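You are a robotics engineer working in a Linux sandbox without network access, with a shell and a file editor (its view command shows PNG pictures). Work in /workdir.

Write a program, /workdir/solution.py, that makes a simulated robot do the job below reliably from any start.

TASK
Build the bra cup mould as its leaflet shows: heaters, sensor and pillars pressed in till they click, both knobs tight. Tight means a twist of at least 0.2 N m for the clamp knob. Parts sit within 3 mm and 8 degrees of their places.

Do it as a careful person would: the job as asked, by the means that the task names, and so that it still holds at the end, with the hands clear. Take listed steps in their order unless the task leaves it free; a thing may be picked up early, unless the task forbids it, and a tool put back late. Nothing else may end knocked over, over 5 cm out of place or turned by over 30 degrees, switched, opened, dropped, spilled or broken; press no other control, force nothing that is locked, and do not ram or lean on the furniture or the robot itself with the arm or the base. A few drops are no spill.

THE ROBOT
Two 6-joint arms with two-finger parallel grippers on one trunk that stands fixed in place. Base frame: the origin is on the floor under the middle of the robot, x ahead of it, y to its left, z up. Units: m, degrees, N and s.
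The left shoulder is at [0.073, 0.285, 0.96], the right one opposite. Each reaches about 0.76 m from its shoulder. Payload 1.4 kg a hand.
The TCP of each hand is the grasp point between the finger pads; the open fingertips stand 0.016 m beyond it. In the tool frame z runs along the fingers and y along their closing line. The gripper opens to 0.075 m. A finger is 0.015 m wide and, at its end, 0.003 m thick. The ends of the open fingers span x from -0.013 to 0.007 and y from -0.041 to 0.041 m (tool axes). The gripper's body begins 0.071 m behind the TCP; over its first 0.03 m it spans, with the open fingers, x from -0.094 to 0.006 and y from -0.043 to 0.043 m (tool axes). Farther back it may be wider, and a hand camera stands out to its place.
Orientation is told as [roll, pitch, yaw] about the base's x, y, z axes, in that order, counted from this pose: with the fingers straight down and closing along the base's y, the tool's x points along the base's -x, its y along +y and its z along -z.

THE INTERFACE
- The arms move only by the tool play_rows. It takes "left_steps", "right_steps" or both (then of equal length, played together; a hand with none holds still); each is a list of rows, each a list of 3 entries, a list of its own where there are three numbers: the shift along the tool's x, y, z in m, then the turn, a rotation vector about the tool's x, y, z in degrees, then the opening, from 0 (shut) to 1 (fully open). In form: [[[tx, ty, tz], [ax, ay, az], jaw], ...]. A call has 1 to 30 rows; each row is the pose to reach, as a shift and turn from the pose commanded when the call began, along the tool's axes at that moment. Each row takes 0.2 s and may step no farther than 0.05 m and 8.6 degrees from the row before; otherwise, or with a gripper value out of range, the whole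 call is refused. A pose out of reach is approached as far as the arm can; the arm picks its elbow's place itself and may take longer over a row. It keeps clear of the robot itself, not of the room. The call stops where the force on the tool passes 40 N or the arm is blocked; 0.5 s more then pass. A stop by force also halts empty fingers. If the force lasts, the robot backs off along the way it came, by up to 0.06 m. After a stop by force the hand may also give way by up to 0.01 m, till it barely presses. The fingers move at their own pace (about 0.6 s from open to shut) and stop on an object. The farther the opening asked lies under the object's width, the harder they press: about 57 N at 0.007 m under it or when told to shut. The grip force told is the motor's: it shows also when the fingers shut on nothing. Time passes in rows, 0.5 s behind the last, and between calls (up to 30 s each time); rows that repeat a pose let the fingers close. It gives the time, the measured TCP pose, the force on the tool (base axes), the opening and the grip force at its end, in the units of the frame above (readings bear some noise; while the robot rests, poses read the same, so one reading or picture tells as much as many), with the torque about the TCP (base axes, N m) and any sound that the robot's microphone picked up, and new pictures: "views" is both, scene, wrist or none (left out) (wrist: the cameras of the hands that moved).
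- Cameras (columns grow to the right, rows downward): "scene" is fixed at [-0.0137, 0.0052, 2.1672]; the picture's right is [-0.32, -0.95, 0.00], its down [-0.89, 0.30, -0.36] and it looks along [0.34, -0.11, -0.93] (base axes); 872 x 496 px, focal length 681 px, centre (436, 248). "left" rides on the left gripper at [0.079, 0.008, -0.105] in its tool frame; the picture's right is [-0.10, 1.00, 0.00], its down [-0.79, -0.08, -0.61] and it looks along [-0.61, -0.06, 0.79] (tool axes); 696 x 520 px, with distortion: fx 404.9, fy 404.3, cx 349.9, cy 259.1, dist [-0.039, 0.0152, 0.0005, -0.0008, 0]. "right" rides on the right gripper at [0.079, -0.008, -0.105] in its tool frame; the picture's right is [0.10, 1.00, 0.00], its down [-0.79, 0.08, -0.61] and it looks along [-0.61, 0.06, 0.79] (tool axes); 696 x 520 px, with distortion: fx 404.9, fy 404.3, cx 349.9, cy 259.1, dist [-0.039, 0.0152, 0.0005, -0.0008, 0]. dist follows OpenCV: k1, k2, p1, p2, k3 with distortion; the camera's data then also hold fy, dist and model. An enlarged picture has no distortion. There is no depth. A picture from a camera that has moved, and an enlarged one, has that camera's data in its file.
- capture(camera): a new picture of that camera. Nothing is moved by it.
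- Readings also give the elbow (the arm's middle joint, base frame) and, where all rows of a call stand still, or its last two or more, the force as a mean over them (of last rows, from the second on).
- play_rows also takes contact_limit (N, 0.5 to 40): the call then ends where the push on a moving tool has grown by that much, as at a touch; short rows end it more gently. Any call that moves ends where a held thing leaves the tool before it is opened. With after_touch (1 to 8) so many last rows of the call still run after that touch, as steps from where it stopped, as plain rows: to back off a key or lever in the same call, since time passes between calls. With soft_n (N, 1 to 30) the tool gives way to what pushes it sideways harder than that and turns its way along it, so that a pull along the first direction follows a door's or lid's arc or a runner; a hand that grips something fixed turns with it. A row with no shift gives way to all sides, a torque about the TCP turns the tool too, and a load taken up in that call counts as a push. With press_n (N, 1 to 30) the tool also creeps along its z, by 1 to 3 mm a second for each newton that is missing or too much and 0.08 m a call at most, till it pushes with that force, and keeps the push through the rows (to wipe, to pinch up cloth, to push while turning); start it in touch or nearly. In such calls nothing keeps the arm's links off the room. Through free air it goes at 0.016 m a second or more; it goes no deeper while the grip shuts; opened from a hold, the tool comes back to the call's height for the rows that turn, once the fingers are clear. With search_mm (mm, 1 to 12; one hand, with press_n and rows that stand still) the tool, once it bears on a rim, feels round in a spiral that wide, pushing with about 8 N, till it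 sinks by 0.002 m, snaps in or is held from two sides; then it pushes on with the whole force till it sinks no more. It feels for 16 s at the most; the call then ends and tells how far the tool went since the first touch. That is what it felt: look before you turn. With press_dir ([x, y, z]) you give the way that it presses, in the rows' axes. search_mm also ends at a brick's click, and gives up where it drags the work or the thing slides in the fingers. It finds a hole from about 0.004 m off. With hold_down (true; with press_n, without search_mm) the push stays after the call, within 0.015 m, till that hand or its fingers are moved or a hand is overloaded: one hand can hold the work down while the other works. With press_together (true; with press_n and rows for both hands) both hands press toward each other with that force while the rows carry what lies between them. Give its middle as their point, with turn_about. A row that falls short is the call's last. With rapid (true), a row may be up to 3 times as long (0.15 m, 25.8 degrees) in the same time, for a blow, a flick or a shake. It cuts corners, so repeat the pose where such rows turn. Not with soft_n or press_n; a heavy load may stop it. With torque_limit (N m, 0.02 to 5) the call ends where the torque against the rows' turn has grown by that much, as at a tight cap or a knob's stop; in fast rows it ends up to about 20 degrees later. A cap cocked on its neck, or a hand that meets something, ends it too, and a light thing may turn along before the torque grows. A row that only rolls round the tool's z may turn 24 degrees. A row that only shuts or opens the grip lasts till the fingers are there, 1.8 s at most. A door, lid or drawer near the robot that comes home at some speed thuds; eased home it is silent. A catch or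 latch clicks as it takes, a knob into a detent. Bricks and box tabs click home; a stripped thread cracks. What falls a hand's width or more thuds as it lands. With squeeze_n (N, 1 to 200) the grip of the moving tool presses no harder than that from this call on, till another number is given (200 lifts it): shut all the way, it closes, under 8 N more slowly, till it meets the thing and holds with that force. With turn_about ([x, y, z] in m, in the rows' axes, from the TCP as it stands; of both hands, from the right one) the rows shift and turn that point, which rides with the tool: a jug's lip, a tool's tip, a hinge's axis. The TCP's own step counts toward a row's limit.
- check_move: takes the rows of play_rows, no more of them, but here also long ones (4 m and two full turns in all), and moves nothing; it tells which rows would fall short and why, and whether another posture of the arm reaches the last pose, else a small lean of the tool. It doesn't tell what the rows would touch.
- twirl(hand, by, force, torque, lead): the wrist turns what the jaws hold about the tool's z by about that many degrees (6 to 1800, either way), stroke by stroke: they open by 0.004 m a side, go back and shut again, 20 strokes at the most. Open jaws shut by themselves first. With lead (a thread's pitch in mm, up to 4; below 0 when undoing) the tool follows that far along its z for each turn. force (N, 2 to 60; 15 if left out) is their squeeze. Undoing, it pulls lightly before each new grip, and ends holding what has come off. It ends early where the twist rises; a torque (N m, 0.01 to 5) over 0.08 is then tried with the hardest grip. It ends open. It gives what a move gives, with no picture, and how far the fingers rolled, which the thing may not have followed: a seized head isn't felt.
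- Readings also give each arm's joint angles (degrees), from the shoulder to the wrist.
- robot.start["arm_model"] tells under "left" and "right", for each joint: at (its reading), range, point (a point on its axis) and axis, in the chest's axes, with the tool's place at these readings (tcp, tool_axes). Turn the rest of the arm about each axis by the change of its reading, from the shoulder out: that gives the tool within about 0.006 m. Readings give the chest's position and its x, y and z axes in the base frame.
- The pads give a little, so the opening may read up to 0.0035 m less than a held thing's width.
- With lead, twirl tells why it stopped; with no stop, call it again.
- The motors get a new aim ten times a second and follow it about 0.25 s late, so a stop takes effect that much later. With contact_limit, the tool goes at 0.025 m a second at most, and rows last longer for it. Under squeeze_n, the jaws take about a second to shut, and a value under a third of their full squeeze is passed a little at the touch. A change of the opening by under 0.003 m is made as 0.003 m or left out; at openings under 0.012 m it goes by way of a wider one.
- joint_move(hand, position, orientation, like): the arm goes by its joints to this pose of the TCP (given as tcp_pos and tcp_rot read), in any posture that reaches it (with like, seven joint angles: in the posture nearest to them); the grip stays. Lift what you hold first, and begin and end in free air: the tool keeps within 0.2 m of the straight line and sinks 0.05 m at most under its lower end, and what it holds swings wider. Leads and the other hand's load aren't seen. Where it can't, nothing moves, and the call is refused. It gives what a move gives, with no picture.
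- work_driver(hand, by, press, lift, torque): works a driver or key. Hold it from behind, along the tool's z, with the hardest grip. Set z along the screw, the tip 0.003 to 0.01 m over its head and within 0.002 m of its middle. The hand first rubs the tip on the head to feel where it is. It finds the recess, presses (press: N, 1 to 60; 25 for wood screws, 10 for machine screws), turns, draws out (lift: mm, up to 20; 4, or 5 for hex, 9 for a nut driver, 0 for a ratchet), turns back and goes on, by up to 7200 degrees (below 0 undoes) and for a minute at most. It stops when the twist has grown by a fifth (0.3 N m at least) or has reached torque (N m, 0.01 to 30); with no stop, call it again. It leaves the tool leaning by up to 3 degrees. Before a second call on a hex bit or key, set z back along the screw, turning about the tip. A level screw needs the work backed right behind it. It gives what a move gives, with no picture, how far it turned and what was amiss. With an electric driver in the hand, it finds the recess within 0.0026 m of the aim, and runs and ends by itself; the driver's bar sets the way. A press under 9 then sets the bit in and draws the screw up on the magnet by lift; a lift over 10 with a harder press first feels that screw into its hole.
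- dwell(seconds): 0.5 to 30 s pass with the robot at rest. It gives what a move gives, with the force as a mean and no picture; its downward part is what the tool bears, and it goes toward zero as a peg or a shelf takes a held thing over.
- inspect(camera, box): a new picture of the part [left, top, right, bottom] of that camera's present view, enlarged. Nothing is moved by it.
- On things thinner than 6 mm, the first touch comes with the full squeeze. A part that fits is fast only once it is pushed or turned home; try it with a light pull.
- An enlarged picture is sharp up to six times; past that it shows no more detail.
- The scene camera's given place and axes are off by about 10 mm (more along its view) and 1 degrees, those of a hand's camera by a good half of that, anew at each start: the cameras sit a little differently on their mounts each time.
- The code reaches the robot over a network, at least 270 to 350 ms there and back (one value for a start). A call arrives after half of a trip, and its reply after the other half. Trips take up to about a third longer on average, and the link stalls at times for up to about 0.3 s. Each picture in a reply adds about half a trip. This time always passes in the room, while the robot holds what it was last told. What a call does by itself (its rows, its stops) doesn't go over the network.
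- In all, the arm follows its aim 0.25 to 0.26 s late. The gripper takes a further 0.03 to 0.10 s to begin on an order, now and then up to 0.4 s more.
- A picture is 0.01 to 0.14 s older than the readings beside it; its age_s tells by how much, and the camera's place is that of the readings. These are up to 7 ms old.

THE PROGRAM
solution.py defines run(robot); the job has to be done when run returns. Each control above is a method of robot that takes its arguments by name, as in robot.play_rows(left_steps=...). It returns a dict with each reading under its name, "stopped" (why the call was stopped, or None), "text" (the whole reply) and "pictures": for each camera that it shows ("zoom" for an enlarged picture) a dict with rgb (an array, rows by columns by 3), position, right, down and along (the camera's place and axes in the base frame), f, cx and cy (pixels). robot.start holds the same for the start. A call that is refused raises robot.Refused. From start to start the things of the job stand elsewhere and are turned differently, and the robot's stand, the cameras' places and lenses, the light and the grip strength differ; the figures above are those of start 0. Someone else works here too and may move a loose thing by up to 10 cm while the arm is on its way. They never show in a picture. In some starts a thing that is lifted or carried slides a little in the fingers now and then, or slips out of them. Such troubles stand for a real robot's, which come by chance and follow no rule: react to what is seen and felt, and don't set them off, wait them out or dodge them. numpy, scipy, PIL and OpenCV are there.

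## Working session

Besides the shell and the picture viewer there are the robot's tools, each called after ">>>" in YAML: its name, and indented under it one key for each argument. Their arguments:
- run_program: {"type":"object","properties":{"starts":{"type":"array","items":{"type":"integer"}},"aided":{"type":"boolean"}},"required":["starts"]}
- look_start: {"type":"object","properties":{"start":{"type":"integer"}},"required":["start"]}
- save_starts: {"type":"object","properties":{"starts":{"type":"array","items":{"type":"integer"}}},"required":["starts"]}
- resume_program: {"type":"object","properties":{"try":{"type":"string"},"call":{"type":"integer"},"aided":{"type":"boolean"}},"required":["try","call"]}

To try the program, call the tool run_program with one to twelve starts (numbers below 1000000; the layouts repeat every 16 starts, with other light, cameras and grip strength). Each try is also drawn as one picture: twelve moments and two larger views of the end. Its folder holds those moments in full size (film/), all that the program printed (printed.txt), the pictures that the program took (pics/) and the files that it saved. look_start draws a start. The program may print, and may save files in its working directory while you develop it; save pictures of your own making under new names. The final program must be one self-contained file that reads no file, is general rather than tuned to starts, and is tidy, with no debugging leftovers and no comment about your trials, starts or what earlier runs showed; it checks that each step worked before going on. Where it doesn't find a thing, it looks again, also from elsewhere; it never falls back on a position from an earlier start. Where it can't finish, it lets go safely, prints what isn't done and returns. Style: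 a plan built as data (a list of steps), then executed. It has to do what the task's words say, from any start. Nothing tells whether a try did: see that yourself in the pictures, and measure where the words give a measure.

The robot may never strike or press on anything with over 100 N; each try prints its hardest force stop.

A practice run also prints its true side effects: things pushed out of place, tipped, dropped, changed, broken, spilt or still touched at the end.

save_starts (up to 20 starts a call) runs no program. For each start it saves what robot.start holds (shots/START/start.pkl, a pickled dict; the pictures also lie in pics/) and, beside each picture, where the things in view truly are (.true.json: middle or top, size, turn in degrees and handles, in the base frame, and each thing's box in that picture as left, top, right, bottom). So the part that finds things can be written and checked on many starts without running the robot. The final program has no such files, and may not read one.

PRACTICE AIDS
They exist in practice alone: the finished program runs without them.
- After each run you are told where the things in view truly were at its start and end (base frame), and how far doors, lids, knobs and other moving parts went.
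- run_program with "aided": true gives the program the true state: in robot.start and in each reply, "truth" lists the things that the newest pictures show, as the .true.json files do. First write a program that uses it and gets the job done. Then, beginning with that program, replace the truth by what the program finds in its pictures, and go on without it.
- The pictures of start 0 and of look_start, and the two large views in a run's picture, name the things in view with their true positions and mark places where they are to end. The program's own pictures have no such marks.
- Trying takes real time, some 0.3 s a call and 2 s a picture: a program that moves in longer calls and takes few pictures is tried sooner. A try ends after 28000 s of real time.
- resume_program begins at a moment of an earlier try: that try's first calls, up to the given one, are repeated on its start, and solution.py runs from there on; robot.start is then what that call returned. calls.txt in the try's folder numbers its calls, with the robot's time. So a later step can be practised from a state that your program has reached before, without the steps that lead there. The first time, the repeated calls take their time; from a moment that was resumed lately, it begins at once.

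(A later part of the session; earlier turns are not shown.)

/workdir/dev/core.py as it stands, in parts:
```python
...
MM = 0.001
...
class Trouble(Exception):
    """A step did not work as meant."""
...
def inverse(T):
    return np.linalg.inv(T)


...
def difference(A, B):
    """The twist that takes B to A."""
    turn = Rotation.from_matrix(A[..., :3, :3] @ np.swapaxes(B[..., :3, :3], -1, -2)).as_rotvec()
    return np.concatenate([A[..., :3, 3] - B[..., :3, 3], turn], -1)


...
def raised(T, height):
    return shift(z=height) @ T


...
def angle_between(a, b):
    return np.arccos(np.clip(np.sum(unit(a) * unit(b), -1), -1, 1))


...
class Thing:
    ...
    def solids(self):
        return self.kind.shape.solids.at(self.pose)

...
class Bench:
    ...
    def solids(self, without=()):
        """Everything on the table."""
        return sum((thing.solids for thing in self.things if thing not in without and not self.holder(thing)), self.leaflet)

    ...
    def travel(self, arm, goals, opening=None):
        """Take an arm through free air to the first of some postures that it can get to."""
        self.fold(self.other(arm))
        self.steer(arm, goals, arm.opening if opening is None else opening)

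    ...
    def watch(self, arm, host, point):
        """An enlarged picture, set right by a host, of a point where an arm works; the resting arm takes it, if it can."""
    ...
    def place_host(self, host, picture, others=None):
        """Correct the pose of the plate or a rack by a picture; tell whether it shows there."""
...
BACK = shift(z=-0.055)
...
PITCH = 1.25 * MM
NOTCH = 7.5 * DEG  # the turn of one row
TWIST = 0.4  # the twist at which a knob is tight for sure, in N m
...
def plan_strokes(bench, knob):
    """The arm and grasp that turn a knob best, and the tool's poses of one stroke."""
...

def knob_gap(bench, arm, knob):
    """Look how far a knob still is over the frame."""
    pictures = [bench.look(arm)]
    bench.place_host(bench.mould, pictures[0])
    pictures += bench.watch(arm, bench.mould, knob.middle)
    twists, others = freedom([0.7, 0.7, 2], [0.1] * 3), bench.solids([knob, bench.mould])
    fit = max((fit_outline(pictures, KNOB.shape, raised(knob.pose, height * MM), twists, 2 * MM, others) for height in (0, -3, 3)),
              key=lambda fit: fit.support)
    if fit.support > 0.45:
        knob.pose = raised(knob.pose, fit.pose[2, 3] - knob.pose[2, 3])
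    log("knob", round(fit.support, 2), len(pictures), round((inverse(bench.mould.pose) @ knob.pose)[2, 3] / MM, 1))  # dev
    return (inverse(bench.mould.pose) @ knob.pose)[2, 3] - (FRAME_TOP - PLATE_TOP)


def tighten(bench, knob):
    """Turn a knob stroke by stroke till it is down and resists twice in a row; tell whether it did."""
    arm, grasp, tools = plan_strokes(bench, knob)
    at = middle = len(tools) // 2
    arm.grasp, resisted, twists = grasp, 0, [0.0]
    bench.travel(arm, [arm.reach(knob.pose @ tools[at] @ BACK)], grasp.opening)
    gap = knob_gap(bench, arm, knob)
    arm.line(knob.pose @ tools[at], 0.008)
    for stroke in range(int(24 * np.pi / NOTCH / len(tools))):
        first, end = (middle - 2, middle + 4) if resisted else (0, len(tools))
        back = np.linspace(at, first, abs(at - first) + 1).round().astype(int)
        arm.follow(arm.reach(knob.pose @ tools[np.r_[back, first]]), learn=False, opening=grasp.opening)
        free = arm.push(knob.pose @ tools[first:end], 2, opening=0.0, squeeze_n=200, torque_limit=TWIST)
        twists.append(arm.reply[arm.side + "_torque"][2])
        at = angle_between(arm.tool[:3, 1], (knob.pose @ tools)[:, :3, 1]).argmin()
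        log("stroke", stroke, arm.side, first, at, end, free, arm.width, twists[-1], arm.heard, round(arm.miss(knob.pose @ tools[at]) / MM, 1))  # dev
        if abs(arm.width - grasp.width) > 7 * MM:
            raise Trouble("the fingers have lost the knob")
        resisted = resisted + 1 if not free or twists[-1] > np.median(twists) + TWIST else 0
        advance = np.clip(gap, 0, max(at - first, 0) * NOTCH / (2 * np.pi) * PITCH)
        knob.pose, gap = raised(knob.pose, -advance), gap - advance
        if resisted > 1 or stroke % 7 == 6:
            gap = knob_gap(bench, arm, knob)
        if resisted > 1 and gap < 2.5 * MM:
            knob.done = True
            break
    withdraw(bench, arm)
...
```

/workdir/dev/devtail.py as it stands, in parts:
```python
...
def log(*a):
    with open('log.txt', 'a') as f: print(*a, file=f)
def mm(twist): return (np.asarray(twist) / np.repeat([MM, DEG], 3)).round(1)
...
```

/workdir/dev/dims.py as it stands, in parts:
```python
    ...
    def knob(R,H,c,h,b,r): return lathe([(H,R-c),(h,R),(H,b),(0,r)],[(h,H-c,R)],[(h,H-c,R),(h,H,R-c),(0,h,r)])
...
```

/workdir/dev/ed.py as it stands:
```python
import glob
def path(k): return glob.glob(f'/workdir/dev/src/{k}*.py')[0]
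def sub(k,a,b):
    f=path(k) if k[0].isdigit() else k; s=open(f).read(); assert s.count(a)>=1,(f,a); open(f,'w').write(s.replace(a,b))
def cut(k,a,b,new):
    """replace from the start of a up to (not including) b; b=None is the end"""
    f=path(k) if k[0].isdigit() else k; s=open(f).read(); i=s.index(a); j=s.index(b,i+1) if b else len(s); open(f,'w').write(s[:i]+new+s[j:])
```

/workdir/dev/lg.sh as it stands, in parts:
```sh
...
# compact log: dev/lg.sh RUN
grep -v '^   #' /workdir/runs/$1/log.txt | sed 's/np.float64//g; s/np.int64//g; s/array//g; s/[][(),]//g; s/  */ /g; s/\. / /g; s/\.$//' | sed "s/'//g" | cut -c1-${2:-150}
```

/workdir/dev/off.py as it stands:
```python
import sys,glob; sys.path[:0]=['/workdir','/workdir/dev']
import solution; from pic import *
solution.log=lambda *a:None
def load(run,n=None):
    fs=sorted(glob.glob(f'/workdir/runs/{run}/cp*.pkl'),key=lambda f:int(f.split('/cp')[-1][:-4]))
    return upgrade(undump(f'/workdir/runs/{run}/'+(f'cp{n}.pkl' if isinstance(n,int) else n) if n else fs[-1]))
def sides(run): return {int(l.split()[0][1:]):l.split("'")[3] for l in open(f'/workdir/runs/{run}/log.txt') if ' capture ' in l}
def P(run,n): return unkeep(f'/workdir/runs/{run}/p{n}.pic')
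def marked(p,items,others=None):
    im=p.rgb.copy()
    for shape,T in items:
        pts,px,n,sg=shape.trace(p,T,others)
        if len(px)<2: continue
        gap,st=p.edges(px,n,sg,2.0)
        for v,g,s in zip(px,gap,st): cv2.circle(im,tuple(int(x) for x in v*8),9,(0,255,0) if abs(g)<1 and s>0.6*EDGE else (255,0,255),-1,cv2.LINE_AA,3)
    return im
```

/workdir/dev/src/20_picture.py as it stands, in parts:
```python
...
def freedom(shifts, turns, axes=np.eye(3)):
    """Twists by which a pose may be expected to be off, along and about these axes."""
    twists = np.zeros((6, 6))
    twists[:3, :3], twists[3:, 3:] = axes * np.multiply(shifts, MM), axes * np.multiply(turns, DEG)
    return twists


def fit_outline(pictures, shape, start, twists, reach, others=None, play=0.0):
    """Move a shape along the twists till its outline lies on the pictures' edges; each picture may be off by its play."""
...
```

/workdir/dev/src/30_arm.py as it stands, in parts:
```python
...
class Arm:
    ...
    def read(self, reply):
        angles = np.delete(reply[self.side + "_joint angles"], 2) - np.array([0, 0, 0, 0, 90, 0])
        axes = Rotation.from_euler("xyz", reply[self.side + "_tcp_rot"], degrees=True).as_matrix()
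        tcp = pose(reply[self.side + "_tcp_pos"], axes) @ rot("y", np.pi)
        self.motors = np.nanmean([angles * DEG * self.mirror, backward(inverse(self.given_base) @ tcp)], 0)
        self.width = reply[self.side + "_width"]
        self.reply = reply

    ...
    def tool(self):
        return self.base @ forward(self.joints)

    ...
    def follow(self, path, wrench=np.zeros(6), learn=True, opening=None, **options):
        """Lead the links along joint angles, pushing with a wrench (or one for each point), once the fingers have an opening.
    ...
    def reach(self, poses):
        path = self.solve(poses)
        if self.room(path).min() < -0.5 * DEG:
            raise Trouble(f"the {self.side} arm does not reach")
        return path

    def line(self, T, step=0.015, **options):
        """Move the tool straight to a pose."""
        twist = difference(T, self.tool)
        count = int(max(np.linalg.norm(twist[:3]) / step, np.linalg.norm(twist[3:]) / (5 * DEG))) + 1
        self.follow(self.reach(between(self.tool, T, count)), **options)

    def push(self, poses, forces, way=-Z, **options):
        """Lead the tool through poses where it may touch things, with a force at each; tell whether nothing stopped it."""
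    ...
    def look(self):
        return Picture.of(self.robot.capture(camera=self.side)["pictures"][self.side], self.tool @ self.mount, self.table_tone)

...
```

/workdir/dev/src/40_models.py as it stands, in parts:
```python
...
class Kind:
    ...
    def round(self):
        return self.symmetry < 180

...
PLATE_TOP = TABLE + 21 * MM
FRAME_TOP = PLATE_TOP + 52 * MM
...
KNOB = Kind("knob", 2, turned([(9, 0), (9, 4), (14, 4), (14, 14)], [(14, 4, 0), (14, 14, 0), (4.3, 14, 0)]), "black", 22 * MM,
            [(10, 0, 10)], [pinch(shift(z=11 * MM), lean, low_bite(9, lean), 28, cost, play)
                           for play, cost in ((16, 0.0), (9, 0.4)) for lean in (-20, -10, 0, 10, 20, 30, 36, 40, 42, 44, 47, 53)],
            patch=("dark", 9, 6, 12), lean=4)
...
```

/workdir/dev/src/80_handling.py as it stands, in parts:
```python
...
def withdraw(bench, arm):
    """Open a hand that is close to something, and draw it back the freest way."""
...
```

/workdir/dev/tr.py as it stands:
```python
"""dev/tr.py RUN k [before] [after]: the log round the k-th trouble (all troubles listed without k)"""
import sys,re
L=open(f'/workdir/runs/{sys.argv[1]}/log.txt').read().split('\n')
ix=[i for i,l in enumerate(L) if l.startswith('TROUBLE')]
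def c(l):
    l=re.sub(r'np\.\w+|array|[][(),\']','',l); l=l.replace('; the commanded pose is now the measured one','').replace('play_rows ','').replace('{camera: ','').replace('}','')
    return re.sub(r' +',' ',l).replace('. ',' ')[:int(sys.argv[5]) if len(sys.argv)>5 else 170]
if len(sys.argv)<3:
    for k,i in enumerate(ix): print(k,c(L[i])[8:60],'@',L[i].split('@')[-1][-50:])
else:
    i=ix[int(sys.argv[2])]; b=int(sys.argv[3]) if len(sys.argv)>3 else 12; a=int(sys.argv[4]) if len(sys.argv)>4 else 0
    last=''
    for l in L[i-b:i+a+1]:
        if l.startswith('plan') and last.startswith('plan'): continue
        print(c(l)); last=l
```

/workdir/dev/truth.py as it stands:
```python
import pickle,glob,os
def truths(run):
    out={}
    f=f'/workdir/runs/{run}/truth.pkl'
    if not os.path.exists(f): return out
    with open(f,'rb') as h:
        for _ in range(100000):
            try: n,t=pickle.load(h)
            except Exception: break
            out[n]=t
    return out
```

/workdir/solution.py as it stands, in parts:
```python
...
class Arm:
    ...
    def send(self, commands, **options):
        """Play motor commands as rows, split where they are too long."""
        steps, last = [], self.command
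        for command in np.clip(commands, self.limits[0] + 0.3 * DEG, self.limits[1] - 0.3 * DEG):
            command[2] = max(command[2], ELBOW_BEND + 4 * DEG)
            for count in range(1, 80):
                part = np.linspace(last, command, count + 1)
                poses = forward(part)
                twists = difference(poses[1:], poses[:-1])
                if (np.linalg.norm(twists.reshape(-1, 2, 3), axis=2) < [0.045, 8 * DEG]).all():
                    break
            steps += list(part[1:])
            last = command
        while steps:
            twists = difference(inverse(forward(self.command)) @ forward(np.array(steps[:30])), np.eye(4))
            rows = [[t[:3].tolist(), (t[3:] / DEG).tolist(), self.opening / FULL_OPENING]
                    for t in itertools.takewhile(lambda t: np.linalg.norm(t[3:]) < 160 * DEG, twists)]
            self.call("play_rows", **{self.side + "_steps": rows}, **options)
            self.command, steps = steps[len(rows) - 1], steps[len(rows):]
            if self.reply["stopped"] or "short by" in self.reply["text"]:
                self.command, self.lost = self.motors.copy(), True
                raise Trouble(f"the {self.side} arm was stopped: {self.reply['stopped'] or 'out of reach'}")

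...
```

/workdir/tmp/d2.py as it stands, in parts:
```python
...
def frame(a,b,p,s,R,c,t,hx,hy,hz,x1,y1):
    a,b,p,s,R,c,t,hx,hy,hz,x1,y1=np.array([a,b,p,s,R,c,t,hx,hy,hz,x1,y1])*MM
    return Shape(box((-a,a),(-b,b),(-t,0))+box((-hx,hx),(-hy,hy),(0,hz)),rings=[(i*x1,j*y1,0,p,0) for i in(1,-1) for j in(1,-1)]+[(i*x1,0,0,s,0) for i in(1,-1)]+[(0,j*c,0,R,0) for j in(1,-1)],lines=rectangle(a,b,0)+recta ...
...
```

View /workdir/tmp/m.png

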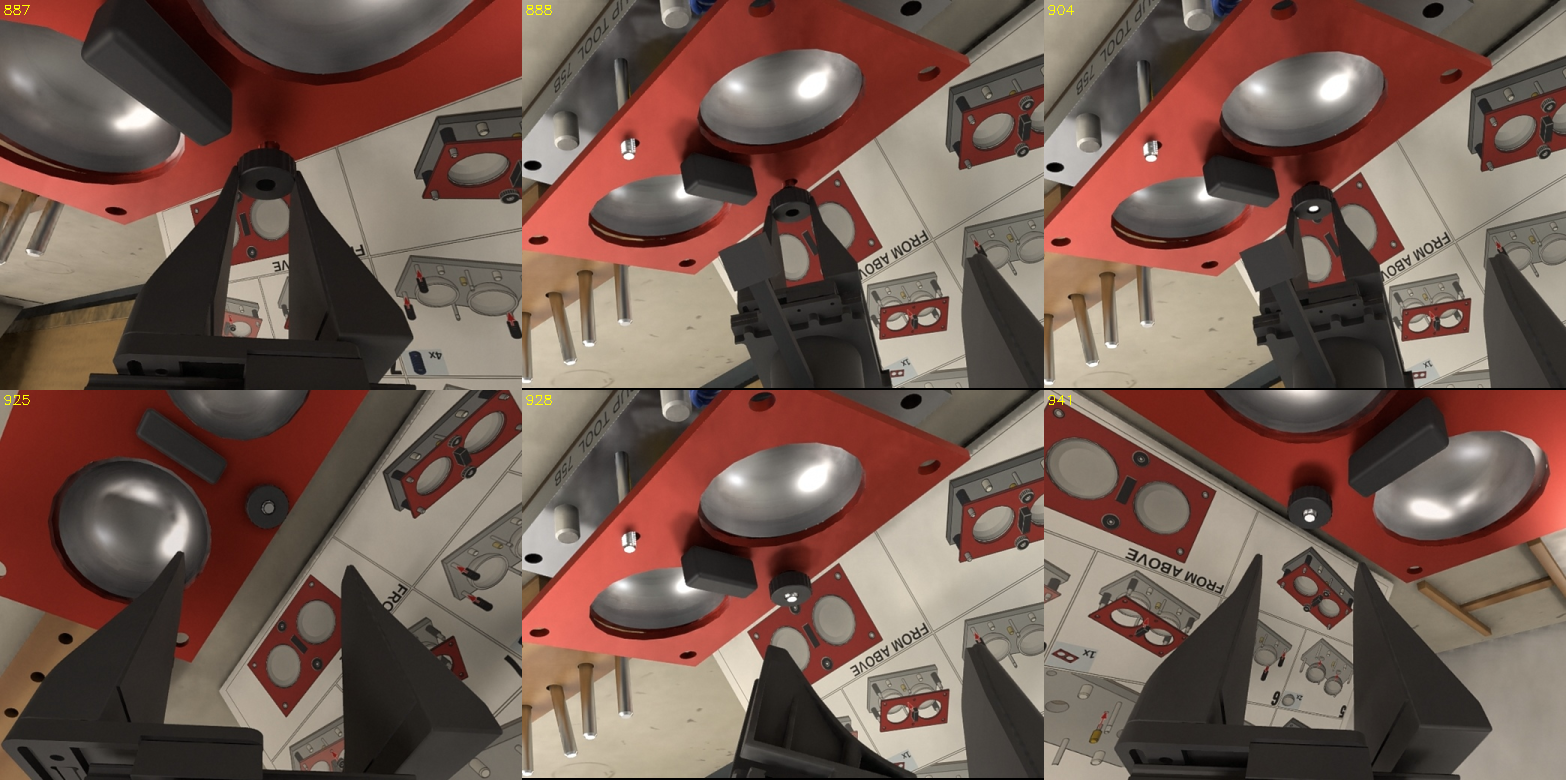

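```bash
cd /workdir; python3 - <<'E'
import sys; sys.path[:0]=['dev']
from truth import *
T=truths('047_start6')
for k in sorted(T):
    if k>=868: print(k,[(t['name'],t.get('centre') or t.get('top'),t.get('turn') or t.get('yaw')) for t in T[k] if 'knob' in t['name']])
print([t for t in T[925] if 'knob' in t['name']][:1])
E
grep -n -B3 -A1 "stroke 1[6-9]\|stroke 2" runs/043_start6/log.txt | sed 's/np.float64//g; s/; the commanded pose is now the measured one//; s/play_rows //' | cut -c1-200 | tail -32; cat runs/043_start6/solution.py | tail -45
```

```text
868 [('clamp knob', [0.27, 0.066, 0.747], 177.0)]
870 [('clamp knob', [0.27, 0.066, 0.747], 177.0)]
871 [('clamp knob', [0.27, 0.066, 0.747], 177.0)]
887 [('clamp knob', [0.27, 0.066, 0.747], 177.0)]
888 [('clamp knob', [0.27, 0.066, 0.747], 177.0)]
903 [('clamp knob', [0.27, 0.066, 0.747], 177.0)]
904 [('clamp knob', [0.27, 0.066, 0.747], 177.0)]
922 [('clamp knob', [0.27, 0.066, 0.747], 177.0)]
925 [('clamp knob', [0.27, 0.066, 0.747], 177.0)]
927 [('clamp knob', [0.27, 0.066, 0.747], 177.0)]
928 [('clamp knob', [0.27, 0.066, 0.747], 177.0)]
937 [('clamp knob', [0.27, 0.066, 0.747], 177.0)]
939 [('clamp knob', [0.27, 0.066, 0.747], 177.0)]
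941 [('clamp knob', [0.27, 0.066, 0.747], 177.0)]
[{'name': 'clamp knob', 'centre': [0.27, 0.066, 0.747], 'size': [0.027, 0.026, 0.015], 'yaw': 177.0, 'tilt': 0, 'foot_top_z': [0.74, 0.755]}]
229:stroke 20 [ 0.7 -0.3  1.3] 0.0251 0.0251 [-0.1 -0.   0.5  0.6  0.7  2.5] -0.12 [0.06, -0.29, 0.83] [-4.7, 0.2, 0.7] 
230-   #320 t710.6 l n1 p[0.5042, -0.0289, 0.8365] F[-2.3, 0.6, -0.4] w0.0443 g0.0 
--
235-   #325 t720.8 l n8 p[0.5007, -0.0343, 0.8344] F[1.8, -1.2, 2.6] w0.0251 g53.8 
236-   #326 t723.8 l n11 p[0.5022, -0.0306, 0.8357] F[-4.7, 0.1, 2.4] w0.0254 g53.7 
237-   #327 t725.0 l n2 p[0.5031, -0.0304, 0.836] F[-6.9, -0.3, 1.1] w0.0251 g53.8 
238:stroke 21 [-0.1 -0.6  0.8] 0.0251 0.0251 [-0.2 -1.2 -0.   0.7  0.5  2.1] -0.11 [0.1, -0.41, 0.87] [-6.9, -0.3, 1.1] 
239-   #328 t726.1 l n1 p[0.5019, -0.027, 0.8297] F[-1.4, 0.4, -0.5] w0.044 g0.0 
--
247-   #334 t737.3 l n8 p[0.5027, -0.0349, 0.8339] F[0.7, -1.7, 3.0] w0.0248 g53.9 
248-   #335 t740.3 l n11 p[0.502, -0.0298, 0.8355] F[-3.2, 0.0, 0.9] w0.0254 g54.1 
249-   #336 t741.5 l n2 p[0.503, -0.0311, 0.8357] F[-6.1, -0.3, 0.4] w0.0251 g54.3 
250:stroke 22 [0.7 0.8 1.6] 0.0251 0.0251 [-0.5 -2.9  0.2  0.5  0.6  2. ] -0.15 [0.08, -0.36, 0.79] [-6.1, -0.3, 0.4] 
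251-   #337 t742.7 l n1 p[0.503, -0.0284, 0.8307] F[-2.9, 2.0, -0.6] w0.044 g0.1 
--
256-   #342 t753.4 l n8 p[0.5015, -0.0343, 0.8342] F[1.5, -1.7, 2.6] w0.0248 g54.3 
257-   #343 t756.4 l n11 p[0.5016, -0.0274, 0.836] F[-2.8, 1.3, 1.9] w0.0254 g53.8 
258-   #344 t757.6 l n2 p[0.5031, -0.0281, 0.8363] F[-6.7, 0.7, 1.8] w0.0251 g54.2 
259:stroke 23 [ 0.8 -0.5  1.1] 0.0251 0.0251 [-0.5  0.3  0.8  0.7  0.8  2.8] -0.11 [-0.07, -0.36, 0.97] [-6.7, 0.7, 1.8] 
260-   #345 t758.8 l n1 p[0.5043, -0.0281, 0.8362] F[-2.2, 0.7, 0.5] w0.044 g0.0 
--
268-   #351 t769.6 l n8 p[0.5014, -0.0348, 0.8346] F[3.6, -2.8, 1.7] w0.0248 g53.4 
269-   #352 t772.5 l n11 p[0.5021, -0.0279, 0.8362] F[-2.6, 1.0, 1.3] w0.0254 g54.2 
270-   #353 t773.7 l n2 p[0.5029, -0.0298, 0.8363] F[-5.9, 0.0, 1.5] w0.0251 g54.2 
271:stroke 24 [0.7 0.1 0.2] 0.0251 0.0251 [-0.4 -0.6  0.1  0.9  0.6  2.6] -0.05 [0.06, -0.33, 0.75] [-5.9, 0.0, 1.5] 
272-   #354 t774.9 l n1 p[0.5032, -0.0287, 0.8323] F[-2.7, 0.1, -0.1] w0.044 g0.0 
--
277-   #359 t785.2 l n8 p[0.5015, -0.034, 0.834] F[-0.1, 0.1, 3.9] w0.0248 g54.0 
278-   #360 t788.2 l n11 p[0.5019, -0.0292, 0.8356] F[-4.9, 0.7, 2.4] w0.0254 g53.8 
279-   #361 t789.4 l n2 p[0.5031, -0.0285, 0.836] F[-7.0, 0.5, 2.5] w0.0251 g53.8 
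280:stroke 25 [0.5 0.2 1.2] 0.0251 0.0251 [0.2 1.  0.1 0.8 0.8 3. ] -0.23 [0.02, -0.55, 1.03] [-7.0, 0.5, 2.5] 
281-   #362 t790.6 l n1 p[0.5036, -0.0284, 0.8364] F[-1.8, 1.3, -0.1] w0.044 g0.0 

cv2.setNumThreads(1)
def rss():
    import resource
    return resource.getrusage(resource.RUSAGE_SELF).ru_maxrss // 1024
def profiled(f):
    def g(robot):
        import cProfile, pstats
        p = cProfile.Profile(time.process_time)
        try: return p.runcall(f, robot)
        finally: pstats.Stats(p, stream=open('prof.txt', 'w')).sort_stats('cumtime').print_stats(45)
    return g

def upgrade(B):
    if hasattr(B, 'fixtures'):
        f = B.fixtures; B.leaflet = Solids(f.poses[3:], f.halves[3:], f.rounds[3:]); del B.fixtures
        B.front = (inverse(B.mould.pose) @ B.table)[0, 3] - LEAFLET_SETBACK; B.table = B.mould.pose; B.left_end = 0.5
        for thing in B.loose(FRAME) + B.loose(DIE): B.left_end = max(B.left_end, apply(inverse(B.table), skin(thing.solids))[:, 1].max())
    return B


def resume(robot, n, run):
    tap = Tap(robot, n); B = upgrade(undump(f'/workdir/runs/{run}/cp{n}.pkl', tap)); return tap, B, B.arms[0], B.arms[1]
def run(robot):
    watchdog(1500)
    tap, B, R, L = resume(robot, 135, '042_start6'); arm = L
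    knob = arm.held; place = B.seats(B.mould, KNOB)[0]
    release(B, arm, place)
    for a in B.arms: log(a.side, [(round(np.arccos(-g.pose[2, 2]) / DEG), 6 * len(swing(B, a, knob, g))) for g in KNOB.grasps[:9]])
    grasp = KNOB.grasps[6]; tools = swing(B, arm, knob, grasp); k = max(0, (len(tools) - 21) // 2); tools = tools[k:k + 21]
    B.travel(arm, [arm.reach(knob.pose @ tools[-1] @ BACK)], grasp.opening)
    arm.line(knob.pose @ tools[-1], 0.008)
    for stroke in range(26):
        if stroke % 2 == 0:
            p = B.look(arm); B.place_host(B.mould, p)
            fit = fit_outline([p], KNOB.shape, knob.pose, freedom([0.7, 0.7, 2], [0.1] * 3), 3 * MM)
            knob.pose = raised(knob.pose, fit.pose[2, 3] - knob.pose[2, 3])
            log('knob', round(fit.support, 2), round((fit.pose[2, 3] - B.mould.pose[2, 3]) / MM, 1), [(t['centre'], t['yaw']) for t in tap.truth if t['name'] == 'clamp knob' and t['centre'][2] > .8])
        arm.follow(arm.reach(knob.pose @ tools[::-1]), learn=False)
        m0 = mm(difference(arm.tool, knob.pose @ tools[0])); w = arm.grip(0); t0 = arm.reply['left_torque']
        arm.heard = ''
        arm.push(knob.pose @ tools, np.outer(np.full(len(tools), 2), -Z))
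        log('stroke', stroke, m0[:3], w, arm.width, mm(difference(arm.tool, knob.pose @ tools[-1])), t0[2], arm.reply['left_torque'], arm.reply['left_wrist_force'], arm.heard)
        arm.grip(grasp.opening)
    checkpoint(B, tap)
```

```bash
cd /workdir; c(){ grep -B$3 -A0 "$2" runs/$1/log.txt | sed 's/np.float64//g; s/; the commanded pose is now the measured one//; s/play_rows //' | cut -c1-${4:-170}; }; c 046_start6 "TROUBLE 892" 12;  c 046_start13 "TROUBLE 923" 12; sed -n '/^def tighten/,$p' dev/src_046/85_knobs.py | head -50; tail -3 runs/047_start6/calls.txt | cut -c1-400
```

```text
   #884 t1957.5 r n12 p[0.4957, -0.029, 0.8377] F[-2.4, -3.9, 0.3] w0.0257 g29.3 
   #885 t1958.7 r n2 p[0.4979, -0.0292, 0.8371] F[-2.6, -3.6, 0.1] w0.0251 g27.3 
stroke 15 right 24 30 0.0251 0.41 
   #886 t1960.1 r n1 p[0.4983, -0.0285, 0.8372] F[-1.4, -1.7, 0.0] w0.0443 g0.0 
   #887 capture {'camera': 'right'}
host plate 0.51 760 [ 0.   0.7  0.2  0.1 -0.1  0. ]
knob 0.7 53.7
   #888 t1963.9 r n11 p[0.4971, -0.0319, 0.8384] F[-0.3, 0.5, 0.3] w0.0443 g0.0 
   #889 t1966.9 r n11 p[0.5006, -0.0353, 0.8411] F[0.6, -0.3, 0.7] w0.0443 g0.1 
   #890 t1968.2 r n2 p[0.5011, -0.0358, 0.8406] F[-0.7, -0.2, -0.1] w0.0443 g0.1 
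   #891 t1970.2 r n1 p[0.5019, -0.0362, 0.8407] F[1.3, 0.4, 2.5] w0.0259 g26.2 
   #892 t1973.4 r n10 p[0.5101, -0.0245, 0.8445] F[2.9, 0.4, 0.6] w0.0 g6.5 stopped in row 10 (right hand): the held thing left the tool
TROUBLE 892 fit knob 1 of 2 : the right arm was stopped: stopped in row 10 (right hand): the held thing left the tool @ fit_part>tighten>push>follow>send
   #915 t2006.9 r n1 p[0.5033, -0.0776, 0.842] F[-2.8, -0.2, -0.1] w0.0253 g25.8 
   #916 t2011.6 r n19 p[0.4992, -0.0708, 0.8428] F[-1.9, -2.3, 2.4] w0.025 g30.2 
   #917 t2013.4 r n5 p[0.5006, -0.0701, 0.8413] F[1.0, -1.3, 1.9] w0.0253 g28.9 
stroke 15 right 24 30 0.0253 0.14 
   #918 t2014.7 r n1 p[0.5006, -0.0698, 0.8408] F[-0.7, 0.1, 0.1] w0.0442 g0.1 
   #919 capture {'camera': 'right'}
host plate 0.53 661 [-0.1 -0.4 -0.1  0.  -0.1  0.3]
knob 0.79 52.4
   #920 t2019.9 r n18 p[0.5048, -0.0756, 0.8443] F[-4.3, -1.3, 0.5] w0.0442 g0.1 
   #921 t2022.1 r n6 p[0.5062, -0.0778, 0.8412] F[-3.3, -1.5, -0.8] w0.0442 g0.1 
   #922 t2024.1 r n1 p[0.5039, -0.0782, 0.8415] F[1.6, 0.0, 1.5] w0.0253 g31.7 
   #923 t2028.1 r n19 p[0.5162, -0.0694, 0.8489] F[2.1, 0.6, 1.6] w0.001 g0.3 stopped in row 16 (right hand): the held thing left the tool
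TROUBLE 923 fit knob 1 of 2 : the right arm was stopped: stopped in row 16 (right hand): the held thing left the tool @ fit_part>tighten>push>follow>send
def tighten(bench, knob):
    """Turn a knob stroke by stroke till it is down and tight; the squeeze limits the twist."""
    arm, grasp, tools = plan_strokes(bench, knob)
    middle, turns = len(tools) // 2, (len(tools) - 1) * 6 / 360
    arm.grasp = grasp
    bench.travel(arm, [arm.reach(knob.pose @ tools[middle] @ BACK)], grasp.opening)
    gap = knob_gap(bench, arm, knob)
    arm.line(knob.pose @ tools[middle], 0.008)
    twists, squeeze = [], 30
    for stroke in range(int(12 / turns)):
        arm.follow(arm.reach(knob.pose @ tools[len(tools) if stroke else middle::-1]), learn=False)
        if abs(arm.grip(0, squeeze_n=squeeze) - grasp.width) > 6 * MM:
            raise Trouble("the fingers missed the knob")
        arm.push(knob.pose @ tools, np.outer(np.full(len(tools), 2), -Z))
        twists.append(arm.reply[arm.side + "_torque"][2])
        log("stroke", stroke, arm.side, len(tools), squeeze, arm.width, twists[-1], arm.heard)  # dev
        arm.grip(grasp.opening)
        advance = np.clip(gap, 0, turns * PITCH)
        knob.pose, gap = raised(knob.pose, -advance), gap - advance
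        grown = np.array(twists[-2:]) - min(np.median(twists), 0.15)
        tight = stroke > 0 and grown.min() > TIGHT
        if tight or stroke % 8 == 7:
            gap = knob_gap(bench, arm, knob)
        if tight and gap < 3.5 * MM:
            break
        if stroke > 0 and 0.5 * TIGHT < grown.min() and grown[-1] <= TIGHT:
            squeeze += 8
    arm.follow(arm.reach(knob.pose @ tools[:middle - 1:-1]), learn=False)
    arm.line(arm.tool @ BACK, 0.008)
    return tight and gap < 3.5 * MM
939 2474.7 s capture
940 2477.0 s play_rows
941 2477.2 s capture
```

```bash
cd /workdir; python3 - <<'E'
import sys; sys.path[:0]=['/workdir/dev']
from off import *
ims=[]
for n,(x,y) in ((888,(792-522,205)),(904,(1312-1044,205)),(928,(790-522,590-390)),(925,(268,507-390)),(941,(1310-1044,508-390))):
    im=P('047_start6',n).rgb; x=int(x/.75); y=int(y/.75)
    ims.append(cv2.resize(im[y-45:y+45,x-45:x+45],None,fx=3.4,fy=3.4,interpolation=cv2.INTER_CUBIC))
cv2.imwrite('tmp/m.png',(255*(np.hstack(ims)[...,::-1]/255.)**.7).astype(np.uint8))
E
cat runs/047_start6/printed.txt | tail -20 | cut -c1-300; ls runs/047_start6/pics | tail -3; cat runs/047_start6/pics/$(ls runs/047_start6/pics | grep json| tail -1) | head -c 600
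```

```text
fit pillar 1 of 4: the pillar is not where it was
fit pillar 1 of 4: the pillar is not where it was
fit pillar 1 of 4: the pillar is not where it was
fit pillar 1 of 4: the pillar is not where it was
FAILED fit pillar 1 of 4
fit spring 2 of 4: the spring is not in its seat
fit spring 2 of 4: the spring is not in its seat
fit spring 2 of 4: the spring is not in its seat
fit spring 2 of 4: the spring is not in its seat
fit spring 2 of 4: the spring is not in its seat
fit spring 2 of 4: the right arm does not reach
fit spring 2 of 4: the spring is not in its seat
FAILED fit spring 2 of 4
fit frame 1 of 1: the frame is not in its seat
fit knob 1 of 2: the fingers have lost the knob
fit knob 1 of 2: the fingers have lost the knob
fit knob 1 of 2: no hand has room to turn the knob
fit knob 1 of 2: no hand has room to turn the knob
fit knob 1 of 2: no hand has room to turn the knob
TOO MANY
993_right.png
994_zoom.json
994_zoom.png
{"position": [0.1331, 0.3342, 1.1265], "right": [0.7982, 0.5962, 0.0863], "down": [0.1242, -0.3031, 0.9448], "along": [0.5894, -0.7435, -0.316], "f": 1194.9, "cx": 280.4, "cy": 511.0, "age_s": 0.021}
```

View /workdir/tmp/m.png

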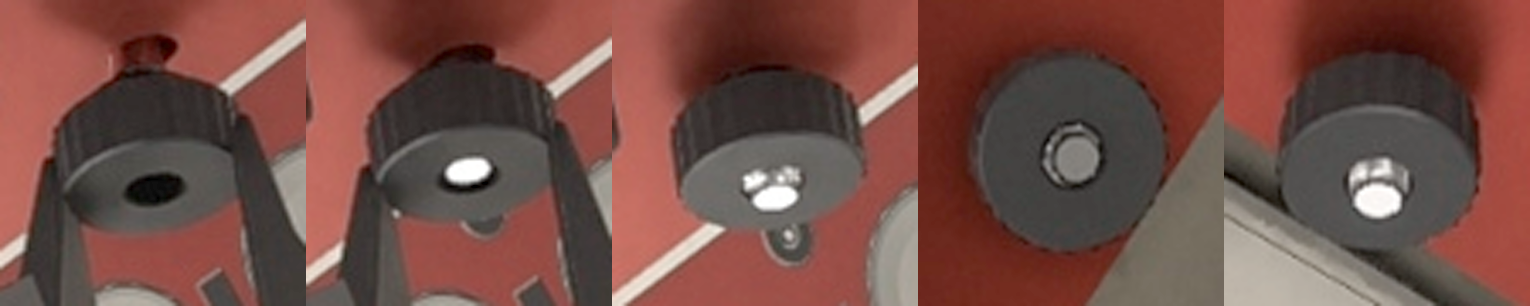

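```bash
cd /workdir; ls runs/043_start6/*.pic | tail -3; python3 - <<'E'
import sys,glob; sys.path[:0]=['/workdir/dev']
from off import *
fs=sorted(glob.glob('runs/043_start6/pics/*left.png'))
a=[cv2.imread(f) for f in (fs[1],fs[-1])]
b=sorted(glob.glob('runs/046_start13/pics/*right.png'))
a.append(cv2.imread(b[-3]))
cv2.imwrite('tmp/m.png',cv2.resize(np.hstack(a),None,fx=.72,fy=.72))
E
```

```text
runs/043_start6/p312.pic
runs/043_start6/p329.pic
runs/043_start6/p346.picTraceback (most recent call last):
  File "<stdin>", line 4, in <module>
IndexError: list index out of range
```

View /workdir/tmp/m.png

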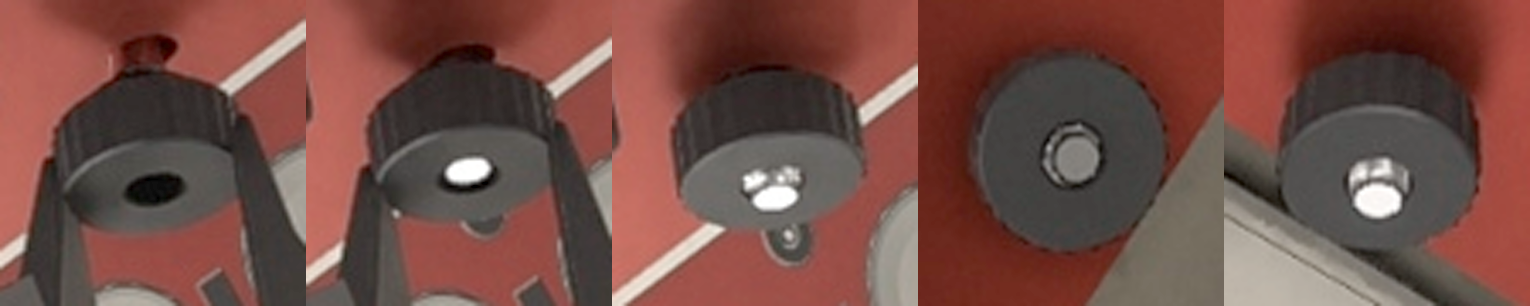

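```bash
cd /workdir; python3 - <<'E'
import sys,glob,re; sys.path[:0]=['/workdir/dev']
from off import *
def last(run): return sorted(int(re.findall(r'p(\d+)\.pic',f)[0]) for f in glob.glob(f'runs/{run}/p*.pic'))
a=[P('043_start6',346).rgb,P('046_start13',last('046_start13')[-1]).rgb,P('046_start6',last('046_start6')[-1]).rgb]
cv2.imwrite('tmp/m.png',cv2.resize(np.hstack(a),None,fx=.75,fy=.75)[...,::-1])
E
```

```text
(no output)
```

View /workdir/tmp/m.png

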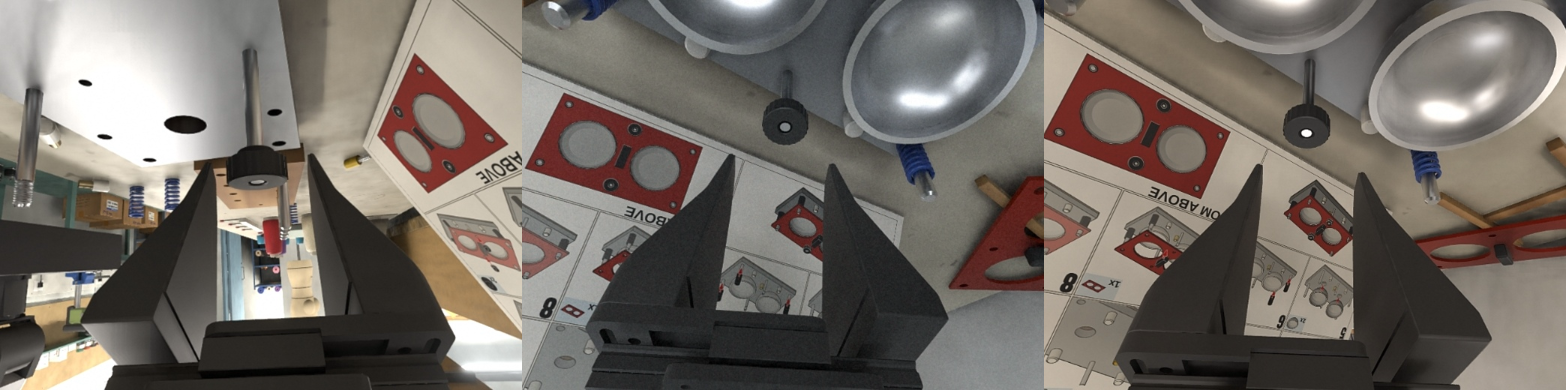

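```bash
cd /workdir; python3 - <<'E'
import sys; sys.path[:0]=['dev']
from truth import *
for s in (1,5,6,7,10):
    T=truths(f'047_start{s}'); last=None
    for k in sorted(T):
        f=[(t['centre'],t['size'],t['tilt'],t['foot_top_z']) for t in T[k] if 'frame' in t['name'] and t['centre'][2]>.8]
        if f and f!=last: print(s,k,f); last=f
    k=max(T); print('  ',[(t['name'][:12],t['centre'],t['foot_top_z'],t['tilt']) for t in T[k] if ('die' in t['name'] or 'spring' in t['name'] or 'pillar' in t['name'] or 'knob' in t['name']) and t['centre'][2]>.772 and abs(t['centre'][1]+.05)<.2][:9])
E
for s in 1 5 6 7 10; do python3 dev/sum.py 047_start$s | grep -A1 ' frame ' | cut -c1-330; done
```

```text
1 757 [([0.541, 0.016, 0.872], [0.276, 0.16, 0.028], 1, [0.857, 0.887])]
1 758 [([0.54, 0.016, 0.872], [0.276, 0.16, 0.028], 1, [0.857, 0.887])]
1 767 [([0.539, 0.015, 0.821], [0.276, 0.16, 0.028], 1, [0.805, 0.836])]
1 861 [([0.539, 0.014, 0.821], [0.276, 0.16, 0.028], 1, [0.805, 0.837])]
   [('die spring', [0.563, 0.149, 0.785], [0.762, 0.808], 0), ('cup die', [0.54, 0.079, 0.778], [0.75, 0.806], 0), ('cup die', [0.54, -0.049, 0.778], [0.75, 0.807], 1), ('guide pillar', [0.619, -0.176, 0.787], [0.745, 0.83], 0), ('guide pillar', [0.614, -0.225, 0.787], [0.745, 0.83], 0)]
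5 997 [([0.488, -0.186, 0.864], [0.276, 0.16, 0.028], 1, [0.848, 0.88])]
5 1007 [([0.49, -0.185, 0.821], [0.276, 0.16, 0.028], 1, [0.805, 0.837])]
5 1057 [([0.489, -0.185, 0.821], [0.276, 0.16, 0.028], 1, [0.805, 0.837])]
   [('die spring', [0.553, -0.063, 0.785], [0.762, 0.808], 0), ('cup die', [0.49, -0.249, 0.778], [0.75, 0.806], 0), ('cup die', [0.49, -0.121, 0.778], [0.75, 0.806], 0), ('guide pillar', [0.552, -0.063, 0.788], [0.745, 0.83], 0), ('clamp knob', [0.552, -0.185, 0.825], [0.818, 0.833], 0)]
6 819 [([0.44, -0.037, 0.868], [0.276, 0.16, 0.028], 1, [0.852, 0.884])]
6 830 [([0.439, -0.034, 0.828], [0.276, 0.16, 0.028], 1, [0.811, 0.845])]
6 868 [([0.439, -0.034, 0.828], [0.276, 0.16, 0.028], 0, [0.814, 0.842])]
6 887 [([0.442, -0.034, 0.823], [0.276, 0.16, 0.028], 5, [0.801, 0.845])]
6 903 [([0.442, -0.034, 0.823], [0.276, 0.16, 0.028], 5, [0.802, 0.845])]
6 937 [([0.442, -0.034, 0.823], [0.276, 0.16, 0.028], 5, [0.8, 0.845])]
   [('die spring', [0.364, 0.069, 0.785], [0.762, 0.808], 0), ('cup die', [0.44, -0.099, 0.779], [0.749, 0.808], 2), ('cup die', [0.442, 0.029, 0.78], [0.746, 0.813], 5), ('guide pillar', [0.495, -0.238, 0.787], [0.745, 0.83], 0)]
7 892 [([0.44, -0.086, 0.866], [0.276, 0.16, 0.028], 0, [0.852, 0.881])]
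7 905 [([0.439, -0.085, 0.828], [0.276, 0.16, 0.028], 0, [0.814, 0.843])]
7 932 [([0.439, -0.085, 0.828], [0.276, 0.16, 0.028], 0, [0.814, 0.842])]
7 951 [([0.439, -0.085, 0.822], [0.276, 0.16, 0.028], 0, [0.808, 0.836])]
   [('die spring', [0.503, 0.038, 0.785], [0.762, 0.808], 0), ('die spring', [0.378, -0.205, 0.785], [0.762, 0.808], 0), ('die spring', [0.378, 0.036, 0.785], [0.762, 0.808], 0), ('cup die', [0.44, -0.021, 0.778], [0.75, 0.806], 0), ('cup die', [0.44, -0.149, 0.778], [0.75, 0.806], 0), ('guide pillar', [0.502, 0.037, 0.788], [0.745, 0.83], 0), ('guide pillar', [0.378, 0.037, 0.788], [0.745, 0.83], 0)]
10 733 [([0.438, -0.086, 0.862], [0.276, 0.16, 0.028], 1, [0.846, 0.877])]
10 743 [([0.439, -0.085, 0.822], [0.276, 0.16, 0.028], 0, [0.808, 0.836])]
   [('die spring', [0.38, -0.203, 0.785], [0.762, 0.808], 0), ('die spring', [0.487, -0.208, 0.785], [0.762, 0.808], 0), ('die spring', [0.378, 0.036, 0.785], [0.762, 0.808], 0), ('die spring', [0.503, 0.037, 0.785], [0.762, 0.808], 0), ('cup die', [0.44, -0.148, 0.778], [0.75, 0.806], 0), ('cup die', [0.44, -0.02, 0.778], [0.75, 0.806], 0), ('guide pillar', [0.502, 0.037, 0.788], [0.745, 0.83], 0), ('guide pillar', [0.378, 0.037, 0.788], [0.745, 0.83], 0)]
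#752 frame l tilt30 h0.0 H0.54(3mm,0d) pecks 0 put7.3  | sits frame 0.91 479 -1.3 1.1 -1.5 
#777 knob r tilt36 h0.66 H0.67 pecks 0 put0.9  | sits knob 0.77 132 1.3 1.1 1.7 1.2
#947 frame l tilt23 H0.88 put10.4 
#966 frame r tilt51 !!968 in row 5 (right hand): the arm was blocked;   H0.88(3mm,0d) !!971 in row 3 (right hand): the arm was blocked;   H0.83 !!974 in row 3 (right hand): the arm was blocked;   H0.8 H0.82 put2.0 
#992 frame r tilt10 h0.0 H0.62 pecks 0 put0.8  | sits frame 0.87 394 -1.1 0.8 -0.1 
#1014 knob r tilt10 h0.71 H0.75 pecks 3 h0.73 H0.77 pecks 4 put-0.1  | sits knob 0.9 126 1.8 0.5 -1.8 1.3
#814 frame l tilt20 h0.0 H0.54 pecks 1 put11.0  | sits frame 0.89 431 -2.6 1.5 6.8 1 | sits frame 0.88 408 -1.6 1.9 5.9 1 | sits frame 0.89 448 -0.4 1.2 3.9 2 | sits frame 0.94 451 -1.5 0.6 4.1 1 !!836 the frame is not in its seat  | sits frame 0.89 383 -0.2 -0.5 1.9 
#851 knob r tilt20 h0.49 H0.7(3mm,1d) pecks 2 put-3.2  | sits knob 0.97 122 2.4 0. -7.2 1.2 !!918 the fingers have lost the knob  | sits knob 0.23 130 1.8 1.6 3.5 0.5 | sits knob 0.58 93 1.6 0.8 -1.3 0.5 !!933 the fingers have lost the knob  | sits knob 0.73 71 1.9 0.5 -4.3 2.2 !!937 no hand has room to turn the knob  | sits kno
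#887 frame l tilt31 h0.0 H0.52 pecks 3 put8.0  | sits frame 0.77 406 -1.2 0.1 5.3 0 | sits frame 0.83 378 -1.4 -0.1 2.8 
#916 knob r tilt10 h0.34 H0.64(3mm,1d) pecks 2 put-0.5  | sits knob 0.88 128 1.9 0.7 -1.5 0.
#715 frame l tilt31 !!717  (left hand): the held thing left the tool;  
#729 frame l tilt30 h0.0 H0.55 pecks 0 put1.6  | sits frame 0.89 402 -1.7 -0.3 0.3 
#754 knob r tilt20 h0.66 H0.7 pecks 3 h0.65 H0.72 pecks 7 put2.7  | sits knob 0.82 124 1.7 1.8 0.2 1.4
```

```bash
cd /workdir; python3 - <<'E'
import sys; sys.path[:0]=['dev']
from ed import *
cut('85','def knob_gap(',None,'''def knob_gap(bench, arm, knob):
    """Look how far a knob still is over the frame."""
    pictures = [bench.look(arm)]
    bench.place_host(bench.mould, pictures[0])
    pictures += bench.watch(arm, bench.mould, knob.middle)
    twists, others = freedom([0.7, 0.7, 2], [0.1] * 3), bench.solids([knob, bench.mould])
    fit = max((fit_outline(pictures, KNOB.shape, raised(knob.pose, height * MM), twists, 2 * MM, others) for height in (0, -3, 3)),
              key=lambda fit: fit.support)
    known, seen = ((inverse(bench.mould.pose) @ T)[2, 3] - (FRAME_TOP - PLATE_TOP) for T in (knob.pose, fit.pose))
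    gap = max(seen, 0.0) if fit.support > 0.45 else known
    log("knob", round(fit.support, 2), len(pictures), round(known / MM, 1), round(seen / MM, 1))  # dev
    knob.pose = raised(knob.pose, gap - known)
    return gap


def tighten(bench, knob):
    """Turn a knob stroke by stroke till it is down and has resisted two short strokes in a row; tell whether it did.

    A long stroke ends where the twist rises. A short one is not stopped, so that its twist can be read.
    """
    arm, grasp, tools = plan_strokes(bench, knob)
    at = middle = len(tools) // 2
    arm.grasp, resisted = grasp, 0
    bench.travel(arm, [arm.reach(knob.pose @ tools[at] @ BACK)], grasp.opening)
    gap = knob_gap(bench, arm, knob)
    arm.line(knob.pose @ tools[at], 0.008)
    for stroke in range(20 + int(18 * np.pi / NOTCH / len(tools))):
        notches = middle + np.array([-2, -1, 0, 1, 1, 1]) if resisted else np.arange(len(tools))
        back = np.linspace(at, notches[0], abs(at - notches[0]) + 1).round().astype(int)
        arm.follow(arm.reach(knob.pose @ tools[np.r_[back, notches[0]]]), learn=False, opening=grasp.opening)
        limit = {} if resisted else {"torque_limit": 1.5 * TWIST}
        free = arm.push(knob.pose @ tools[notches], 2, opening=0.0, squeeze_n=200, **limit)
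        twist, held = arm.reply[arm.side + "_torque"][2], abs(arm.width - grasp.width) < 7 * MM
        at = angle_between(arm.tool[:3, 1], (knob.pose @ tools)[:, :3, 1]).argmin()
        log("stroke", stroke, arm.side, notches[0], at, notches[-1], free, arm.width, twist, arm.heard, mm(difference(arm.tool, knob.pose @ tools[at])))  # dev
        if not held and (resisted or free):
            raise Trouble("the fingers have lost the knob")
        advance = np.clip(gap, 0, max(at - notches[0], 0) * NOTCH / (2 * np.pi) * PITCH)
        knob.pose, gap = raised(knob.pose, -advance), gap - advance
        resisted = resisted + 1 if twist > TWIST or not (free or resisted) else 0
        if resisted > 2 or stroke % 7 == 6:
            gap = knob_gap(bench, arm, knob)
        if resisted > 2 and gap < 2.5 * MM:
            knob.done = True
            break
        if resisted > 5:
            break
    withdraw(bench, arm)
    return knob.done
''')
E
python3 dev/tr.py 047_start13 | head -12; python3 dev/sum.py 047_start13 225 400 | cut -c1-420; echo; python3 dev/tr.py 047_start7 | head -12;  python3 dev/sum.py 047_start7 190 310 | cut -c1-420
```

```text
0 117 fit heater 1 of 4 : the fingers missed the heate @  fit_part>move>carry>seize
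1 291 fit heater 4 of 4 : the plate is not where it wa @  fit_part>move>carry>put>bring>take_aim
2 343 fit heater 4 of 4 : the heater is not home @ fit @  fit_part
3 366 fit sensor 1 of 1 : the hand does not get to the @  fit_part>move>carry>seize
4 384 fit sensor 1 of 1 : the hand does not get to the @  fit_part>move>carry>seize
5 406 fit sensor 1 of 1 : the sensor is not where it w @  fit_part>move>carry>approach
6 478 fit pillar 2 of 4 : the pillar is not where it w @  fit_part>move>carry>approach
7 493 fit pillar 2 of 4 : the pillar is not where it w @  fit_part>move>carry>approach
8 506 fit pillar 2 of 4 : the pillar is not where it w @  fit_part>move>carry>approach
9 543 fit pillar 2 of 4 : the die does not stay still  @ art>move>make_room>move_aside>move>carry>put>bring
10 568 fit pillar 2 of 4 : the fingers missed the pilla @  fit_part>move>carry>seize
11 661 fit pillar 2 of 4 : the pillar is not where it w @  fit_part>move>carry>approach

#226 heater r tilt0 H0.73 put0.3 
#242 heater r tilt32 h0.81 H0.78 pecks 0 p18 p24 put0.1 snap
#266 heater r tilt53 H0.87 put1.3 
#284 heater r tilt32 h0.09 !!291 the plate is not where it was  H0.77 H0.87 put2.5  | locate plate 0.86 534 28.8 -16.1 0
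#311 heater r tilt53 h0.87 H0.7 pecks 3 p18 p24 p28 put4.4  | sits heater 0.96 46 -0.2 0.5 7.2 1 | sits heater 0.87 47 -0.5 1. 5.1 1. p16 p24 p30 p36 | pressed heater 0.5 -5.2 3.8 -0.8 - !!343 the heater is not home  | sits heater 0.99 61 0.5 -0.5 4.7 0 p16 p24 p30 p36 | pressed heater snap -1.1 -0.2 -0.3
#366 sensor r tilt29 !!366 the hand does not get to the sensor 
#384 sensor r tilt29 !!384 the hand does not get to the sensor 
#397 sensor r tilt29

0 222 fit heater 2 of 4 : the heater can not be brough @  fit_part>move>carry>put>bring>suit
1 293 fit heater 3 of 4 : the left arm finds no free w @  fit_part>move>carry>approach>travel>steer
2 296 fit heater 3 of 4 : the left arm finds no free w @  fit_part>move>carry>approach>travel>steer
3 299 fit heater 3 of 4 : the left arm finds no free w @  fit_part>move>carry>approach>travel>steer
4 302 fit heater 3 of 4 : the left arm finds no free w @  fit_part>move>carry>approach>travel>steer
5 305 fit heater 3 of 4 : the left arm finds no free w @  fit_part>move>carry>approach>travel>steer
6 364 fit heater 3 of 4 : the heater does not find its @  fit_part>move>carry>put>insert
7 491 fit heater 3 of 4 : the right arm was stopped: o @  fit_part>move>carry>put>release>line>follow>send
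8 567 fit pillar 2 of 4 : the pillar is not where it w @  fit_part>move>carry>approach
9 586 fit pillar 2 of 4 : the pillar is not where it w @  fit_part>move>carry>approach
10 646 fit pillar 2 of 4 : the pillar is not where it w @  fit_part>move>carry>approach
11 675 fit pillar 3 of 4 : no grasp takes a pillar to i @  fit_part>move>make_room
 p18 p24 p28 put4.7  | sits heater 0.64 50 0.7 0.2 4.9 0. p16 p24 p30 | pressed heater snap 1.7 -1.9 -1.4 
#216 heater r tilt53 h0.85 H0.67(4mm,0d) !!222 an not be brought to its place as it is held  H1.0 H0.83 put1.2 
#237 heater r tilt53 h0.91 H0.73(1mm,4d) h0.82 H0.98(3mm,6d) pecks 0 put5.2 
#261 heater r tilt0 h0.99 H0.7 pecks 0 p18 p24 put-0.1 snap
#281 heater r tilt0 H0.62 put-0.7  !!293 the left arm finds no free way  !!296 the left arm finds no free way  !!299 the left arm finds no free way  !!302 the left arm finds no free way  !!305 the left arm finds no free way 
```

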